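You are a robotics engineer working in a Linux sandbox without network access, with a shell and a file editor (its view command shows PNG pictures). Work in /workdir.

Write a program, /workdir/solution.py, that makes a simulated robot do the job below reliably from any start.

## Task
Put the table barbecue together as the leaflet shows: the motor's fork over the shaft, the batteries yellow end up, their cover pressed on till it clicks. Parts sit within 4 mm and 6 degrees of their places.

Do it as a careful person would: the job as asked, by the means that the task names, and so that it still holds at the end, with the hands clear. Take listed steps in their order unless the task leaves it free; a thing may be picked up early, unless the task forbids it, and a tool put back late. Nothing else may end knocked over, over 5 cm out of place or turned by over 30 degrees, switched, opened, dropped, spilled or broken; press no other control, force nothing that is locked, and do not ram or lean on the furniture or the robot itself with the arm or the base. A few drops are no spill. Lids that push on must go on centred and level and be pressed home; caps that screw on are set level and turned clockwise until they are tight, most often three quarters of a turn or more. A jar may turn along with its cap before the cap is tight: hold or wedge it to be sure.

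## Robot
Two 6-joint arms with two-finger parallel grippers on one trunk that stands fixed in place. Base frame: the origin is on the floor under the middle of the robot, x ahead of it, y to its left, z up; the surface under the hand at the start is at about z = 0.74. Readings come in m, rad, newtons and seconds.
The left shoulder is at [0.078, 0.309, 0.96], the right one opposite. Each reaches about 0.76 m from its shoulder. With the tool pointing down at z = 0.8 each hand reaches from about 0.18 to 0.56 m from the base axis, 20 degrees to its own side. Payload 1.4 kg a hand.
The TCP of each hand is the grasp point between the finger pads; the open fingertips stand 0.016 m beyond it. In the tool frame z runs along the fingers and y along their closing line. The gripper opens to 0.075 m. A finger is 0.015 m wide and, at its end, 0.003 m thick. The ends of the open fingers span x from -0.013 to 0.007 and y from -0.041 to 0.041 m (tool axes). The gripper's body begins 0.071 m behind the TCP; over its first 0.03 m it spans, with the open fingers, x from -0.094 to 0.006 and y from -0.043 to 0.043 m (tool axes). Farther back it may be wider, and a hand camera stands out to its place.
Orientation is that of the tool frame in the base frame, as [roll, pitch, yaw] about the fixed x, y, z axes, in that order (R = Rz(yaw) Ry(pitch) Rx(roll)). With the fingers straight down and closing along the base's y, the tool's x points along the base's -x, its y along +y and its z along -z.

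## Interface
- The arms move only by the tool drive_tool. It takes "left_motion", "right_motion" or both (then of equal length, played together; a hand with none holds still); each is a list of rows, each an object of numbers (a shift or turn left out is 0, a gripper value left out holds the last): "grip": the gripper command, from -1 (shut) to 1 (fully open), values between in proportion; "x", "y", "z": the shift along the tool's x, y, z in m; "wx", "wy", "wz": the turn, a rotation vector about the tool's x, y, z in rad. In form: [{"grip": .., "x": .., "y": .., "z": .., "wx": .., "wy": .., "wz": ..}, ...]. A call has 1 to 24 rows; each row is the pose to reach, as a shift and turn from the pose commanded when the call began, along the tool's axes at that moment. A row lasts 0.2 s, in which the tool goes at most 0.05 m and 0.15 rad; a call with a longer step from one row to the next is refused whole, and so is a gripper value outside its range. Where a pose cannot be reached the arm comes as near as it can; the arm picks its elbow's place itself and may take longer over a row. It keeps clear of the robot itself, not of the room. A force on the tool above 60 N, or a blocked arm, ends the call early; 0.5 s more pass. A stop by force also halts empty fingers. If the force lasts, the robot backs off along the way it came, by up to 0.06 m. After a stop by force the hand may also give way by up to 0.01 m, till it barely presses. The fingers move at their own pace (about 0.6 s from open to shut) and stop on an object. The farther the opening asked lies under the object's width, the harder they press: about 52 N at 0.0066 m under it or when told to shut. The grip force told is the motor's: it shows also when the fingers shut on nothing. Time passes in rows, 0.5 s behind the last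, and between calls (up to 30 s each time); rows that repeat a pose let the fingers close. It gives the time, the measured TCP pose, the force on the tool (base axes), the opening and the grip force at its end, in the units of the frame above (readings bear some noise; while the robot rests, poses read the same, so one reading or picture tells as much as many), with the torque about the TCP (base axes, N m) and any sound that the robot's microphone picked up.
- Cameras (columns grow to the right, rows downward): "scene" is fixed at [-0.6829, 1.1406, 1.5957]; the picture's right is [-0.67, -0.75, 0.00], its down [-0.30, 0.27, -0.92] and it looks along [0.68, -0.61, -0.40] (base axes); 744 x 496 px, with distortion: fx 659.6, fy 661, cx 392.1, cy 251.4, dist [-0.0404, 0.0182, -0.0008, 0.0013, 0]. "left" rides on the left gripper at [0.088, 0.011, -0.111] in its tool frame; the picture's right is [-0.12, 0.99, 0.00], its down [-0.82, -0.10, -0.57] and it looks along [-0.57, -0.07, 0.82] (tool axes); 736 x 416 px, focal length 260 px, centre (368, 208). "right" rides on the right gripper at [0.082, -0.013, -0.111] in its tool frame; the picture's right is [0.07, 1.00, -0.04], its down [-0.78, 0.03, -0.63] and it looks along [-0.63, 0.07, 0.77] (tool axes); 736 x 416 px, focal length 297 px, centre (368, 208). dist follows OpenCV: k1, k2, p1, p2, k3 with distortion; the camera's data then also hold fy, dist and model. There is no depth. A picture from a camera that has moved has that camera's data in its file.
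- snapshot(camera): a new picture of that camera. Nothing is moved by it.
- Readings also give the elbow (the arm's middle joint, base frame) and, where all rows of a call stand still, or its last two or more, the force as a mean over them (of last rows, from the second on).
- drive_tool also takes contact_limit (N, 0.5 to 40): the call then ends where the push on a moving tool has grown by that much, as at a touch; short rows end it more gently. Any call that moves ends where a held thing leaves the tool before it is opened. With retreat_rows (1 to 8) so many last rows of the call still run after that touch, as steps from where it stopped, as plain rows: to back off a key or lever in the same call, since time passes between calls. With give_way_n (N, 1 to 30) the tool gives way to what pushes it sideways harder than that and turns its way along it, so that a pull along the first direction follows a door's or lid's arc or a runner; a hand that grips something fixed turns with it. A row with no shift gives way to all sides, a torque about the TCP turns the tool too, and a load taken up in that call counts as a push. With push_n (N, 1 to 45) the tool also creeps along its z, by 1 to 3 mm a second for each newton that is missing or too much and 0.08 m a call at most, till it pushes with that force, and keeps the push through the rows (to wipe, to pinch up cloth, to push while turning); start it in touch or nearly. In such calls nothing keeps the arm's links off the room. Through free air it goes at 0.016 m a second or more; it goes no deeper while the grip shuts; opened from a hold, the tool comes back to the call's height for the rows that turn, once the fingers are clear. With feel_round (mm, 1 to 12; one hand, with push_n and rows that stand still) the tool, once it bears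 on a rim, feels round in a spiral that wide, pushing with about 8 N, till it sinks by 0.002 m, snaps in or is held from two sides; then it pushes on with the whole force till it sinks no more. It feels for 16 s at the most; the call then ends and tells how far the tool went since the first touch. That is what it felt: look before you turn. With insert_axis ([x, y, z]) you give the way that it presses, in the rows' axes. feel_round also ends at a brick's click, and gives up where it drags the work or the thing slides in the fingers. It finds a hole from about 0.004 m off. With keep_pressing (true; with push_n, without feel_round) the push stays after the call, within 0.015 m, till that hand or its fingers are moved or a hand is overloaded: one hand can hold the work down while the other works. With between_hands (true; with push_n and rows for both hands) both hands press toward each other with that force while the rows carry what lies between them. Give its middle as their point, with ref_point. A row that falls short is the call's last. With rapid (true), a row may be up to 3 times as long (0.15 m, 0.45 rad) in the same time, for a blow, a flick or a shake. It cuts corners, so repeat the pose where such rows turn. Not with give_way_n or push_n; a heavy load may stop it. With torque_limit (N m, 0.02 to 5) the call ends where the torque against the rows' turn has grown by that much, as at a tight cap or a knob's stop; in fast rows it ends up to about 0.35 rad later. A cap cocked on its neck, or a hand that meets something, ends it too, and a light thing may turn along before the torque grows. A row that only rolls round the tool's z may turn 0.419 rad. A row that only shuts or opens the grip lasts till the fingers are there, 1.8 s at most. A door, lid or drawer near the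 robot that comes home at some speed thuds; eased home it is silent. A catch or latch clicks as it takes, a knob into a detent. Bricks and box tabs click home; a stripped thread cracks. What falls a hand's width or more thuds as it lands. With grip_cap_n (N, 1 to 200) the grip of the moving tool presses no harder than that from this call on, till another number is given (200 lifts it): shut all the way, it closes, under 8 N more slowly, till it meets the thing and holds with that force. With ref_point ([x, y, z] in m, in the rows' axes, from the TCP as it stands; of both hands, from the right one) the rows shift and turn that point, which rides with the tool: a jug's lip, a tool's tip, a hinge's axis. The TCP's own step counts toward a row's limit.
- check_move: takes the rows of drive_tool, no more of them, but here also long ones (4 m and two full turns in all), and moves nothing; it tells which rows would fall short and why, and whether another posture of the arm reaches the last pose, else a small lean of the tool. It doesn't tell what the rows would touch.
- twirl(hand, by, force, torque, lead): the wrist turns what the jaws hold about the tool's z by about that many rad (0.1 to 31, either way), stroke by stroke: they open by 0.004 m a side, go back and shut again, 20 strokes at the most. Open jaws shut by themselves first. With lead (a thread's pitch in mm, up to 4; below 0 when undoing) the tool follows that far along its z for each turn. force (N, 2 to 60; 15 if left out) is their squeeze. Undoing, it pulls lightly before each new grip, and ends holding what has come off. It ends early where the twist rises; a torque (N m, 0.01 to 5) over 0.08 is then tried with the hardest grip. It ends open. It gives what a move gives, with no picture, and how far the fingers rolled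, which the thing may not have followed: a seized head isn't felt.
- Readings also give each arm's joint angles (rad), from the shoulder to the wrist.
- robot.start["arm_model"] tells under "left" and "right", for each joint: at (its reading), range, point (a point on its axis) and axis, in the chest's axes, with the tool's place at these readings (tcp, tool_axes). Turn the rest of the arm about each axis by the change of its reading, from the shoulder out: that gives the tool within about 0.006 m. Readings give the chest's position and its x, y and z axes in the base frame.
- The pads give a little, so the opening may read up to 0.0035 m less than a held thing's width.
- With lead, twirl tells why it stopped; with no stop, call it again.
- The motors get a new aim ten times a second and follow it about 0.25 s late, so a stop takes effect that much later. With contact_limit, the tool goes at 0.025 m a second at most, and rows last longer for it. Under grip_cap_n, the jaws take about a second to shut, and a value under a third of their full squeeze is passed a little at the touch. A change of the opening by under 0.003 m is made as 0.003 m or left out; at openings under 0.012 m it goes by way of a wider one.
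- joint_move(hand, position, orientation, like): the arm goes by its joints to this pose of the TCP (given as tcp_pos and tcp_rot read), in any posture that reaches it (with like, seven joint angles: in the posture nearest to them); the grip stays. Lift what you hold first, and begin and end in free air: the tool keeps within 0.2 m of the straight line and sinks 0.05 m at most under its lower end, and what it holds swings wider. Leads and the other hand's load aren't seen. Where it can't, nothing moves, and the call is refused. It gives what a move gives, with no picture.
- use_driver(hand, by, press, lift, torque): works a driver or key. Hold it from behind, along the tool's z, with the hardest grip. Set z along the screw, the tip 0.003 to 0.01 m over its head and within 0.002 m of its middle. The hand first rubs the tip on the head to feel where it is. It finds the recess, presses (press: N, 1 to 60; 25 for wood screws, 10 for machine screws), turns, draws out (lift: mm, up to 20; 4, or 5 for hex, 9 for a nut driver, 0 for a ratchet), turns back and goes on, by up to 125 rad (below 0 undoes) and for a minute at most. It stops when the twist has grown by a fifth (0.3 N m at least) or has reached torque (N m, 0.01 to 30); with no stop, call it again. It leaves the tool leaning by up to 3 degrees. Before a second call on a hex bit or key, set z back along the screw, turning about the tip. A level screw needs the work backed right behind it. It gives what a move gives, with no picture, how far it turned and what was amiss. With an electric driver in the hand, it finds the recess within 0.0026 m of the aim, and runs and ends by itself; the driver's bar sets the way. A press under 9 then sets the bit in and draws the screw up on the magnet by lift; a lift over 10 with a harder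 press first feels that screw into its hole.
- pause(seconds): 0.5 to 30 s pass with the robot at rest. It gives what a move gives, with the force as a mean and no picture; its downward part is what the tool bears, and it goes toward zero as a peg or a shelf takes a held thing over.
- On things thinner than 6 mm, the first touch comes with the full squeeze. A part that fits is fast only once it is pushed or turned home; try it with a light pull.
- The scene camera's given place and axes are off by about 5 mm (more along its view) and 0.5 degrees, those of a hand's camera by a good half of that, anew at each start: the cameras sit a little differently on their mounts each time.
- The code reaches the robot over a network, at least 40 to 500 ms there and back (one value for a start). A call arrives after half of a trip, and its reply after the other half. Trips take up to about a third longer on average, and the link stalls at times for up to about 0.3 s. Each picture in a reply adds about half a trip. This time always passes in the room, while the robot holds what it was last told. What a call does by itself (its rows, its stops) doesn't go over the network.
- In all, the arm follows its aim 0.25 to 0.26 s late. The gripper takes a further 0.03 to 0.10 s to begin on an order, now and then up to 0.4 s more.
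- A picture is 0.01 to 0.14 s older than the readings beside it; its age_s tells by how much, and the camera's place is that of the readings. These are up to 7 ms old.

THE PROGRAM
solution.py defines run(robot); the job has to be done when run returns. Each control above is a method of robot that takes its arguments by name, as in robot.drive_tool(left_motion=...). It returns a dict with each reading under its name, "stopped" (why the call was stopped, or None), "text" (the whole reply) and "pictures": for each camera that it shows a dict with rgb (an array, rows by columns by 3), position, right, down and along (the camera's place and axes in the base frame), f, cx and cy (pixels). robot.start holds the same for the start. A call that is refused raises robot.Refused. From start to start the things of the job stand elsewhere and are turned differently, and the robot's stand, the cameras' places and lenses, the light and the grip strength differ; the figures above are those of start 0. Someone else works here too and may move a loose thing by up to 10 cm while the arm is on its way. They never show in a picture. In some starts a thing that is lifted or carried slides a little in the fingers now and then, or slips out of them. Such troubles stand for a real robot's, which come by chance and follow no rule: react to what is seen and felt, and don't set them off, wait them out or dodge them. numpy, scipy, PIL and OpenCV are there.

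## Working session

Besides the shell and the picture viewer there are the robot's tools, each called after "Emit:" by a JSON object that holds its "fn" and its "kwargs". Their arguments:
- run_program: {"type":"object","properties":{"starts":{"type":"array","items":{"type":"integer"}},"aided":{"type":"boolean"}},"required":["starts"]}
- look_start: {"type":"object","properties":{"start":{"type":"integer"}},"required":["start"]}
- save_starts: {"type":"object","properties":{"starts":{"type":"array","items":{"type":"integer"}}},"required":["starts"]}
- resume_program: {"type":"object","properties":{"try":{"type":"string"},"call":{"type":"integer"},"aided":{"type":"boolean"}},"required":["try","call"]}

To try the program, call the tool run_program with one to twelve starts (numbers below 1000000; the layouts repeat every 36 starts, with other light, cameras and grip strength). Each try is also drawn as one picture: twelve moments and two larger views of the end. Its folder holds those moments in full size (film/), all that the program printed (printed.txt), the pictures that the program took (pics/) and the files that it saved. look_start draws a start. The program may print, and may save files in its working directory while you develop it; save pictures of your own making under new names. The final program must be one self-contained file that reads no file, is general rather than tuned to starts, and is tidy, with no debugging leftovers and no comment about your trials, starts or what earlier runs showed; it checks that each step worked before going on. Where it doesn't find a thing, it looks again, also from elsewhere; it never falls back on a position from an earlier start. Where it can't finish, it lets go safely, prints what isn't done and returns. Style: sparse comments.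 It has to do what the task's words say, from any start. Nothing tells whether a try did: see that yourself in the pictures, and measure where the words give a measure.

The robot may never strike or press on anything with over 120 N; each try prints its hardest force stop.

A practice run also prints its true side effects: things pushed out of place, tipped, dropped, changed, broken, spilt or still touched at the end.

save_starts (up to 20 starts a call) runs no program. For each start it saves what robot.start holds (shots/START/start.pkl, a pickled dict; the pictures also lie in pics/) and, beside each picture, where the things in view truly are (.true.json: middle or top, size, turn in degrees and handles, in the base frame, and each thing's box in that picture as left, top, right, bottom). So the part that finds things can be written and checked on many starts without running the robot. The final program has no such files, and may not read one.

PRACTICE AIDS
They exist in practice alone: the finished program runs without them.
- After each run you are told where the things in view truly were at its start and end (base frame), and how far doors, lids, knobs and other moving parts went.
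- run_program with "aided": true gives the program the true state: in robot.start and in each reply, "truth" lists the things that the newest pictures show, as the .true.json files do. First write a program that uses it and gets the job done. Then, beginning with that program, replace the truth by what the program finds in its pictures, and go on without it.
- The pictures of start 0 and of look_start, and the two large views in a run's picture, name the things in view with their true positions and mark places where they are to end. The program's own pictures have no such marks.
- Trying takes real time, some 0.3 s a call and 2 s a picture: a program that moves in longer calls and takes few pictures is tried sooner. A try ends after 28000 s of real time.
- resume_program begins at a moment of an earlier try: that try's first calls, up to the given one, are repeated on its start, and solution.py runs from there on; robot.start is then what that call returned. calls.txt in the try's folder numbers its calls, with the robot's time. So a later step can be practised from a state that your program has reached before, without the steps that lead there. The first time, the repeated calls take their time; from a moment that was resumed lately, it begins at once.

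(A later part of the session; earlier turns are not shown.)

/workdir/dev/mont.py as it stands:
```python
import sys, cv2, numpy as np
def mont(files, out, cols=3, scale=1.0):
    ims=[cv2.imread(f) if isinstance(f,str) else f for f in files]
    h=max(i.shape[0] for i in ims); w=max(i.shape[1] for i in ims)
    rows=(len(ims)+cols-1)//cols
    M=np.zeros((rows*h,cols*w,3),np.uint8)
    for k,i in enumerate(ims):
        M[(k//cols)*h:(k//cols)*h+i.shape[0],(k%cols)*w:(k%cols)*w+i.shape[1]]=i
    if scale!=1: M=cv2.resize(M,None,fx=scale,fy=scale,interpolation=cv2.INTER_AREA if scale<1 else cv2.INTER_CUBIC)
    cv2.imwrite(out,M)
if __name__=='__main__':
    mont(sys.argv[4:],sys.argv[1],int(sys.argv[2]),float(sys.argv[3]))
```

```bash
cd /workdir && cat src/i_job.py dev/hook.py dev/r1.py dev/sf.py dev/build.py dev/ed.py dev/truth.py dev/lay.py
```

```text
from e_room import *  # build: drop


# ---------------------------------------------------------------- the job

class Job(Room):
    def grips(self, kind):
        holds = kind.holds
        return pose(holds.axes, holds.points * self.scale - PAD * holds.axes[..., 2])

    def opening(self, kind, hold):
        return min(WIDEST, kind.holds.widths[hold] * self.scale + 2 * kind.play)

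    def seat(self, step):
        kind, place = STEPS[step]
        if kind in (BATTERY, COVER):
            return self.all(MOTOR)[0].at @ shift(*np.subtract(place, dict(STEPS)[MOTOR]) * MM * self.scale)
        return self.all(TROUGH)[0].at @ shift(*np.multiply(place, MM * self.scale))

    def choose(self, thing, seat):
        kind, grips = thing.kind, self.grips(thing.kind)
        options = []
        for arm in self.arms:
            def strain(tools):
                spare = arm.solve(tools)[1]
                return np.where(spare > 0.02, (0.25 - spare).clip(0) * 8, np.inf)
            pick, place = thing.at @ grips, seat @ kind.turns[:, None] @ grips
            cost = (kind.holds.costs + np.maximum(strain(pick), strain(shift(z=kind.lift + 0.015) @ pick))
                    + np.maximum(strain(place), strain(shift(z=kind.entry + 0.022) @ place)))
            options += [(cost[t, g], arm, t, g) for t, g in zip(*np.nonzero(np.isfinite(cost)))]
        for cost, arm, t, g in sorted(options, key=lambda o: o[0])[:300]:
            a = self.clearance(arm, arm.solve(thing.at @ grips[g])[0], self.opening(kind, g), ignore=[thing])
            b = self.clearance(arm, arm.solve(seat @ kind.turns[t] @ grips[g])[0], kind.holds.widths[g] * self.scale, ignore=[thing])
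            if a > 0.002 and b > 0:
                print('  choose', kind.name, arm.side, round(cost, 2), t, g, kind.holds.points[g], PITCHES[g % 10], round(a, 4), round(b, 4))
                return arm, g, kind.turns[t]
        raise Trouble("no grip")

    def take(self, arm, thing, hold):
        kind, grip = thing.kind, self.grips(thing.kind)[hold]
        opening = self.opening(kind, hold)
        self.park(self.other(arm))
        self.travel(arm, thing.at @ grip @ shift(z=-0.06), max(opening, 0.055))
        thing.loosen(sigmas(1, 1, 0, 0, 0, 0.5))
        if not self.observe(self.look(arm), thing):
            raise Trouble("not there")
        arm.move(thing.at @ grip @ shift(z=-0.03), opening=opening)
        self.observe(self.look(arm), thing)
        arm.move(thing.at @ grip)
        arm.jaws(0)
        print('  width', arm.width, 'lag', arm.lag * 1000)
        slip = twist_between(inv(grip), inv(arm.at) @ thing.at)
        print('  slip', slip / sigmas(1, 1, 1, 1, 1, 1))
        offset = inv(arm.at) @ thing.at @ grip
        offset = nudged(np.eye(4), twist_between(np.eye(4), offset) * [1, 0, 1, 0, 1, 0])
        thing.attach(arm, arm.at @ offset @ inv(grip), sigmas(1.2, 0.6, 1.2, 0.8, 1.2, 0.8))
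        arm.held = thing
        self.observe(self.look(arm), thing)
        arm.move(shift(z=kind.lift + 0.012) @ arm.at, 0.008)
        thing.loosen(sigmas(0.5, 0.1, 0.5, 0.2, 1, 0.2))
        self.observe(self.look(arm), thing)

    def put(self, arm, thing, step, turn):
        kind = thing.kind
        base = self.all(MOTOR if kind in (BATTERY, COVER) else TROUGH)[0]
        entry = kind.entry * self.scale

        def tool(height, aside=(0, 0)):
            return self.seat(step) @ shift(*aside, height) @ turn @ inv(thing.local)

        def off():
            return (twist_between(np.eye(4), inv(self.seat(step)) @ thing.at @ inv(turn)) / sigmas(1, 1, 1, 1, 1, 1)).round(1)

        self.travel(arm, tool(entry + 0.02))
        base.loosen(sigmas(1, 1, 0, 0, 0, 0.5))
        for height in (0.005, 0.003):
            view = self.look(arm)
            self.observe(view, base)
            thing.loosen(sigmas(0.5, 0.1, 0.5, 0.2, 1, 0.2))
            self.observe(view, thing)
            print('  off', off())
            arm.move(tool(entry + height), 0.006)
        for aside in np.array([(0, 0), (0, 0), (1, 0), (-1, 0), (0, 1), (0, -1), (1, 1), (-1, -1), (1, -1), (-1, 1)]) * 1.2 * MM:
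            arm.move(tool(entry + 0.002, aside), 0.004)
            print('  over', aside * 1000, off())
            for height in np.r_[np.arange(entry - 0.007, 0, -0.008), -0.002]:
                arm.move(tool(height, aside), 0.004)
                print('  down', round(height * 1000), off(), (arm.lag * 1000).round(1), arm.force)
                if arm.lag[2] > 0.0035:
                    break
            if off()[2] < 4 or kind in (BATTERY, COVER):
                break
            view = self.look(arm)
            self.observe(view, base)
            print('  stuck', off())
        arm.jaws(arm.width + 0.008)
        arm.held = None
        thing.attach(base, thing.at, sigmas(1.5, 1.5, 4, 1.5, 1.5, 1.5))
        arm.move(arm.at @ shift(z=-0.045))
        arm.jaws(WIDEST)
        view = self.look(arm)
        base.loosen(sigmas(1, 1, 0, 0, 0, 0.5))
        self.observe(view, base)
        self.observe(view, thing)
        print('  end', off())
# ---- dev hooks: logging
import pickle, time, traceback, builtins
np.set_printoptions(precision=2,suppress=True,linewidth=200)
LOG=[]; FITS=[]; OUT=[]; T0=time.time()
def print(*a,**k): OUT.append(' '.join(str(x) for x in a))
def say(*a): print(*a); builtins.print(*a)
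class Tap:
    def __init__(s,r): s.r=r; s.start=r.start; s.Refused=r.Refused; LOG.append(('start',{},s.slim(r.start))); s.clock=0
    def slim(s,r):
        r=dict(r); r['pictures']={c:{**p,'rgb':cv2.imencode('.png',p['rgb'])[1]} for c,p in r.get('pictures',{}).items()}; return r
    def __getattr__(s,n):
        def f(**k):
            try: r=getattr(s.r,n)(**k)
            except s.r.Refused as e: print('   REFUSED',n,e); LOG.append((n,k,{'refused':str(e)})); raise
            LOG.append((n,k,s.slim(r))); s.clock=r.get('clock',s.clock)
            odd={a:b for a,b in r.items() if not a.startswith(('left_','right_','chest','left joints','right joints')) and a not in('text','pictures','clock','truth','taken','stopped')}
            if odd or r['stopped']: print('   !!',len(LOG)-1,n,str(odd or r['stopped'])[:260])
            return r
        return f
_fit=Room.fit
def fit(s,view,thing,*a,**k):
    t=time.time(); F=_fit(s,view,thing,*a,**k); d=twist_between(thing.at,F.at)/sigmas(1,1,1,1,1,1)
    sl,no=s.expect(view,thing)
    FITS.append(dict(pic=view.id,kind=thing.kind.name,camera=view.camera,guess=thing.at,at=F.at,scale=s.scale,score=F.score,length=F.length,spread=sl@s.belief.spread@sl.T+no,others=[(o.kind.name,o.at) for o in s.things if o is not thing]))
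    print(f'     fit {len(FITS)-1} pic {view.id} {thing.kind.name} {F.score:.2f}/{F.length:.0f} d',d.round(1),f'scale {s.scale:.4f}')
    return F
Room.fit=fit
MASKS={}
_look=Room.look
def look(s,arm=None):
    v=_look(s,arm); v.id=len(LOG)-1; MASKS[v.id]=np.packbits(v.clear); return v
Room.look=look
def finish():
    open('out.txt','w').write('\n'.join(OUT)); pickle.dump(dict(log=LOG,fits=FITS,masks=MASKS),open('log.pkl','wb'))
def truths():
    T={}
    for _,_,r in LOG:
        t=r.get('truth') or []
        if isinstance(t,dict): t=t['things']
        N={}
        for a in t: N.setdefault(a['name'].split()[-1],{})[tuple(a['centre'])]=a
        for n,v in N.items():
            if len(v)>=len(T.get(n,[])): T[n]=list(v.values())
    return T
def from_truth(job,T,wide=sigmas(3,3,.3,.15,.15,2)):
    s=T['trough'][0]['size'][0]/.312; z=T['trough'][0]['foot_top_z'][0]+.002
    job.belief.scale=s; job.table.local[2,3]=z
    P=lambda t,dy=0:pose(rz((t['yaw']+dy)*DEG),(*t['centre'][:2],z))
    job.add(TROUGH,P(T['trough'][0])@shift(-.025*s,-.0225*s),wide)
    for n,k in dict(grate=GRATE,battery=BATTERY,cover=COVER,guard=GUARD).items():
        for t in T.get(n,[]): job.add(k,P(t),wide)
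    job.add(MOTOR,P(T['motor'][0])@shift(.0055*s),wide)
    for n,k,dy in (('rest',REST_RACK,0),('shaft',CRADLE,0),('spit',SPIT_RACK,90)):
        M=P(T[n][0],dy); M[:2,3]=np.mean([t['centre'][:2] for t in T[n]],0); M=M@shift(-STOCK[k][0][1][0]*MM*s)
        job.add(k,M,wide)
    if 'leaflet' in T: job.add(LEAFLET,T['leaflet'],wide)
def assign(job):
    job.trough=job.all(TROUGH)[0]; job.parts=[]
    for kind,_ in STEPS: job.parts.append([t for t in job.all(kind) if t not in job.parts][0])
    job.mark_table()
def run(robot):
    tap=Tap(robot)
    try:
        job=Job(tap)
        V=[]
        for arm,sw in zip(job.arms,((-0.6,0.1),(0.6,-0.2))):
            for a in sw:
                job.travel(arm,arm.links(np.array([a,0.15,-0.2,-0.15,0,0]))[2]); V.append(job.look(arm))
        V.append(job.look())
        from_truth(job,truths()); job.belief.fade(job.belief.span,0,[0.004])
        for v in V:
            for k in (TROUGH,SPIT_RACK,GRATE,MOTOR,REST_RACK,CRADLE,GUARD,COVER,BATTERY):
                for t in job.all(k): job.observe(v,t,300 if k is TROUGH else 40)
        done=[]
        for step,(kind,place) in enumerate(STEPS):
            thing=[t for t in job.all(kind) if t not in done][0]
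            say('step',step,kind.name,len(LOG),round(time.time()-T0))
            if step==0:
                job.park(job.arms[0]); tr=job.all(TROUGH)[0]
                job.observe(job.visit(job.arms[1],tr.at[:3,3]+[0,0,.1],1,1,.25),tr)
            arm,g,turn_=job.choose(thing,job.seat(step))
            job.take(arm,thing,g)
            if step in (1,7):
                o=job.other(arm)
                job.travel(arm,pose(rz(0.5 if step==1 else 1.5)@ry(-0.2 if step==1 else -1.3)@DOWN,(0.33,-0.1,1.0)))
                for d in (0.2,0.15):
                    job.visit(o,thing.at[:3,3]+([-.04,-.02,0] if d<.2 and step==1 else 0),-1.1,0.2,d)
                job.park(o)
            job.put(arm,thing,step,turn_); done.append(thing)
    except Exception: say(traceback.format_exc()[-700:])
    finish()
# sf.py run cols zoom items...: f12 = fit overlay (cropped), p30 = whole picture, p30:x:y:w:h = crop (upright coords)
import sys,glob,pickle; sys.path.insert(0,'/workdir/src'); sys.path.insert(0,'/workdir/dev')
from d_arm import *
import b_parts
from mont import mont
KINDS={k.name:k for k in vars(b_parts).values() if isinstance(k,Kind)}
def load(run): return pickle.load(open(sorted(glob.glob(f'/workdir/runs/*{run}/log.pkl'))[-1],'rb'))
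def picture(D,i,c=None):
    P=D['log'][i][2]['pictures']; c=c or list(P)[0]; p=dict(P[c]); p['rgb']=cv2.imdecode(p['rgb'],1); return c,p
def view_of(D,F):
    c,p=picture(D,F['pic']); v=View(p,F['camera']); v.clear=np.unpackbits(D['masks'][F['pic']]).reshape(v.clear.shape); v.name=c
    S=pose(np.eye(3)*F['scale'])
    return v,[(KINDS[n].shape,a@S) for n,a in F['others'] if n in KINDS]
def overlay(D,k,z,crop=(620,400)):
    F=D['fits'][k] if isinstance(k,int) else k; v,O=view_of(D,F); sh=KINDS[F['kind']].shape
    idx,pts,ln=visible_edges(v,sh,F['at'],F['scale'],O,3000); px=v.project(apply(F['at'],pts if len(idx) else sh.corners))[0]
    if z==0: z=float(np.clip(min(np.array(crop)/(np.ptp(px,axis=0)+30)),0.84,5))
    im=cv2.resize(v.rgb[...,::-1],None,fx=z,fy=z,interpolation=cv2.INTER_CUBIC)
    if len(idx):
        w=match(v,F['at'][None],pts,sh.tangent[idx],ln,0.8)[2][0]
        for p,ww in zip(px,w): cv2.circle(im,tuple((((p+0.5)*z-0.5)*16).astype(int)),12 if z>1.2 else 4,(0,255,0) if ww>0.3 else (255,0,255),-1,cv2.LINE_AA,4)
    c=(px.min(0)+px.max(0))/2*z; w,h=crop
    x=int(np.clip(c[0]-w/2,0,max(0,im.shape[1]-w))); y=int(np.clip(c[1]-h/2,0,max(0,im.shape[0]-h))); im=im[y:y+h,x:x+w]
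    im=np.ascontiguousarray(im[::-1,::-1] if v.name!='scene' else im)
    cv2.putText(im,f"f{k if isinstance(k,int) else ''} p{F['pic']} {F['score']:.2f}",(5,18),0,0.55,(255,255,0),2); return im
if __name__=='__main__':
    D=load(sys.argv[1]); z=float(sys.argv[3]); ims=[]
    for a in sys.argv[4:]:
        if a[0]=='@': D=load(a[1:]); continue
        if a[0]=='f': ims.append(overlay(D,int(a[1:]),z)); continue
        i,*r=map(int,a[1:].split(':')); c,p=picture(D,i); im=p['rgb'][...,::-1]
        if c!='scene': im=im[::-1,::-1]
        if r: im=im[r[1]:r[1]+r[3],r[0]:r[0]+r[2]]
        zz=z or min(620/im.shape[1],400/im.shape[0])
        im=cv2.resize(np.ascontiguousarray(im),None,fx=zz,fy=zz,interpolation=cv2.INTER_CUBIC); cv2.putText(im,a,(5,18),0,0.55,(255,255,0),2); ims.append(im)
    mont(ims,'/workdir/view/a.png',int(sys.argv[2]))
# build.py [dev files...]: concatenates src/ (and the dev hooks named) into solution.py
import sys,glob,re
out=''
for f in sorted(glob.glob('/workdir/src/*.py')):
    out+=''.join(l for l in open(f) if '# build: drop' not in l and (len(sys.argv)>1 or '# dev' not in l))
for f in sys.argv[1:]:
    out+='\n\n'+(f+'\n' if '=' in f else open(f'/workdir/dev/{f}.py').read())
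open('/workdir/solution.py','w').write(re.sub(r'\n{4,}','\n\n\n',out))
compile(out,'solution.py','exec'); print(len(out.splitlines()),'lines')
def sub(f,*pairs):
    f='/workdir/'+f; s=open(f).read()
    for a,b in zip(pairs[::2],pairs[1::2]):
        if isinstance(a,tuple):
            assert s.count(a[0])==1,(a[0],s.count(a[0])); i=s.index(a[0]); j=s.index(a[1],i+1) if a[1] else len(s); s=s[:i]+b+s[j:]
        else:
            assert s.count(a)==1,(a,s.count(a)); s=s.replace(a,b)
    open(f,'w').write(s)
import json,pickle,numpy as np
def things(s):
    T={}
    for c in ['scene','right','left']:
        for t in json.load(open(f'/workdir/shots/{s}/pics/000_{c}.true.json'))['things']:
            T[(t['name'],tuple(t['centre']))]=t
    return list(T.values())
def start(s): return pickle.load(open(f'/workdir/shots/{s}/start.pkl','rb'))
import sys; sys.path.insert(0,'/workdir/dev')
from truth import *; import cv2
from mont import mont
ims=[]
K=210
for s in range(36):
    im=np.full((215,330,3),255,np.uint8)
    P=lambda p:(int((0.72-p[1])*K),int((0.98-p[0])*K))
    for y in (0.3,-0.3):
        cv2.circle(im,P((0.06,y)),3,(0,0,0),-1)
        for r in (0.48,0.69): cv2.circle(im,P((0.06,y)),int(r*K),(200,200,200),1)
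    for t in things(s):
        a=np.radians(t['yaw']); R=np.array([[np.cos(a),-np.sin(a)],[np.sin(a),np.cos(a)]]); c=np.array(t['centre'][:2]); h=np.array(t['size'][:2])/2
        n=t['name']
        col={'trough':(120,120,120),'grate':(0,0,0),'rest':(200,100,200),'shaft':(0,180,200),'motor':(0,0,255),'battery':(255,0,0),'cover':(0,0,0),'guard':(0,80,255),'spit':(0,160,0)}[n.split()[-1]]
        rects=[(-h,h)]
        if 'trough' in n: o=np.array([.025,.0225]); rects=[(np.array([-.12,-.087])-o,np.array([.12,.087])-o),(np.array([.139,.061])-o,np.array([.181,.132])-o),(np.array([-.126,.09])-o,np.array([.126,.12])-o)]
        for lo,hi in rects:
            q=np.array([lo,[hi[0],lo[1]],hi,[lo[0],hi[1]]])@R.T+c
            pts=np.array([P(p) for p in q])
            (cv2.fillPoly(im,[pts],col) if n.split()[-1] in('motor','battery','cover','guard') else cv2.polylines(im,[pts],True,col,1))
    cv2.putText(im,str(s),(3,15),0,0.5,(0,0,0),1); cv2.rectangle(im,(0,0),(329,214),(0,0,0),1)
    ims.append(im)
mont(ims,'/workdir/view/a.png',6)
```

```bash
cd /workdir && python dev/lay.py && ls runs && cat dev/leaf.py
```

```text
002_start1
004_start1
005_start1
006_start20
007_start20
008_start16
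009_start9
011_start10
011_start22
# finds the leaflet in the saved scene pictures (for offline planning tests) and rectifies it
import sys; sys.path.insert(0,'/workdir/dev')
from vz import *; from b_parts import *; from truth import *
R={}; ims=[]
for s in range(36):
    p=start(s)['pictures']['scene']; v=View(p,campose(p)); tz=things(s)[0]['foot_top_z'][0]+.002
    sp=np.mean([t['centre'] for t in things(s) if 'cogged' in t['name']],0); best=None
    for dx in (0.27,0.35):
      for dy in (-.12,-.04,.04,.12):
        g=shift(sp[0]+dx,sp[1]+dy,tz)
        F=fit_shape(v,LEAFLET.shape,g,np.diag(sigmas(40,40,8,.4,.4,12)**2),1.0,tries=400)
        F=fit_shape(v,LEAFLET.shape,F.at,np.diag(sigmas(12,12,8,.6,.6,2)**2),1.0,tries=100)
        if best is None or F.score>best.score: best=F
    R[s]=best.at; print(s,round(best.score,2),end='; ')
    U,W=np.meshgrid(np.linspace(1,0,230),np.linspace(1,-1,320),indexing='ij')
    px=v.project(apply(best.at,np.stack([U*.148,W*.21,U*.268],-1)))[0].astype(np.float32)
    im=cv2.remap(v.rgb[...,::-1],px[...,0],px[...,1],cv2.INTER_CUBIC); cv2.putText(im,str(s),(280,15),0,0.5,(255,0,255),2); ims.append(im)
mont(ims,'/workdir/view/a.png',6); pickle.dump(R,open('/workdir/dev/leaf.pkl','wb'))
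```

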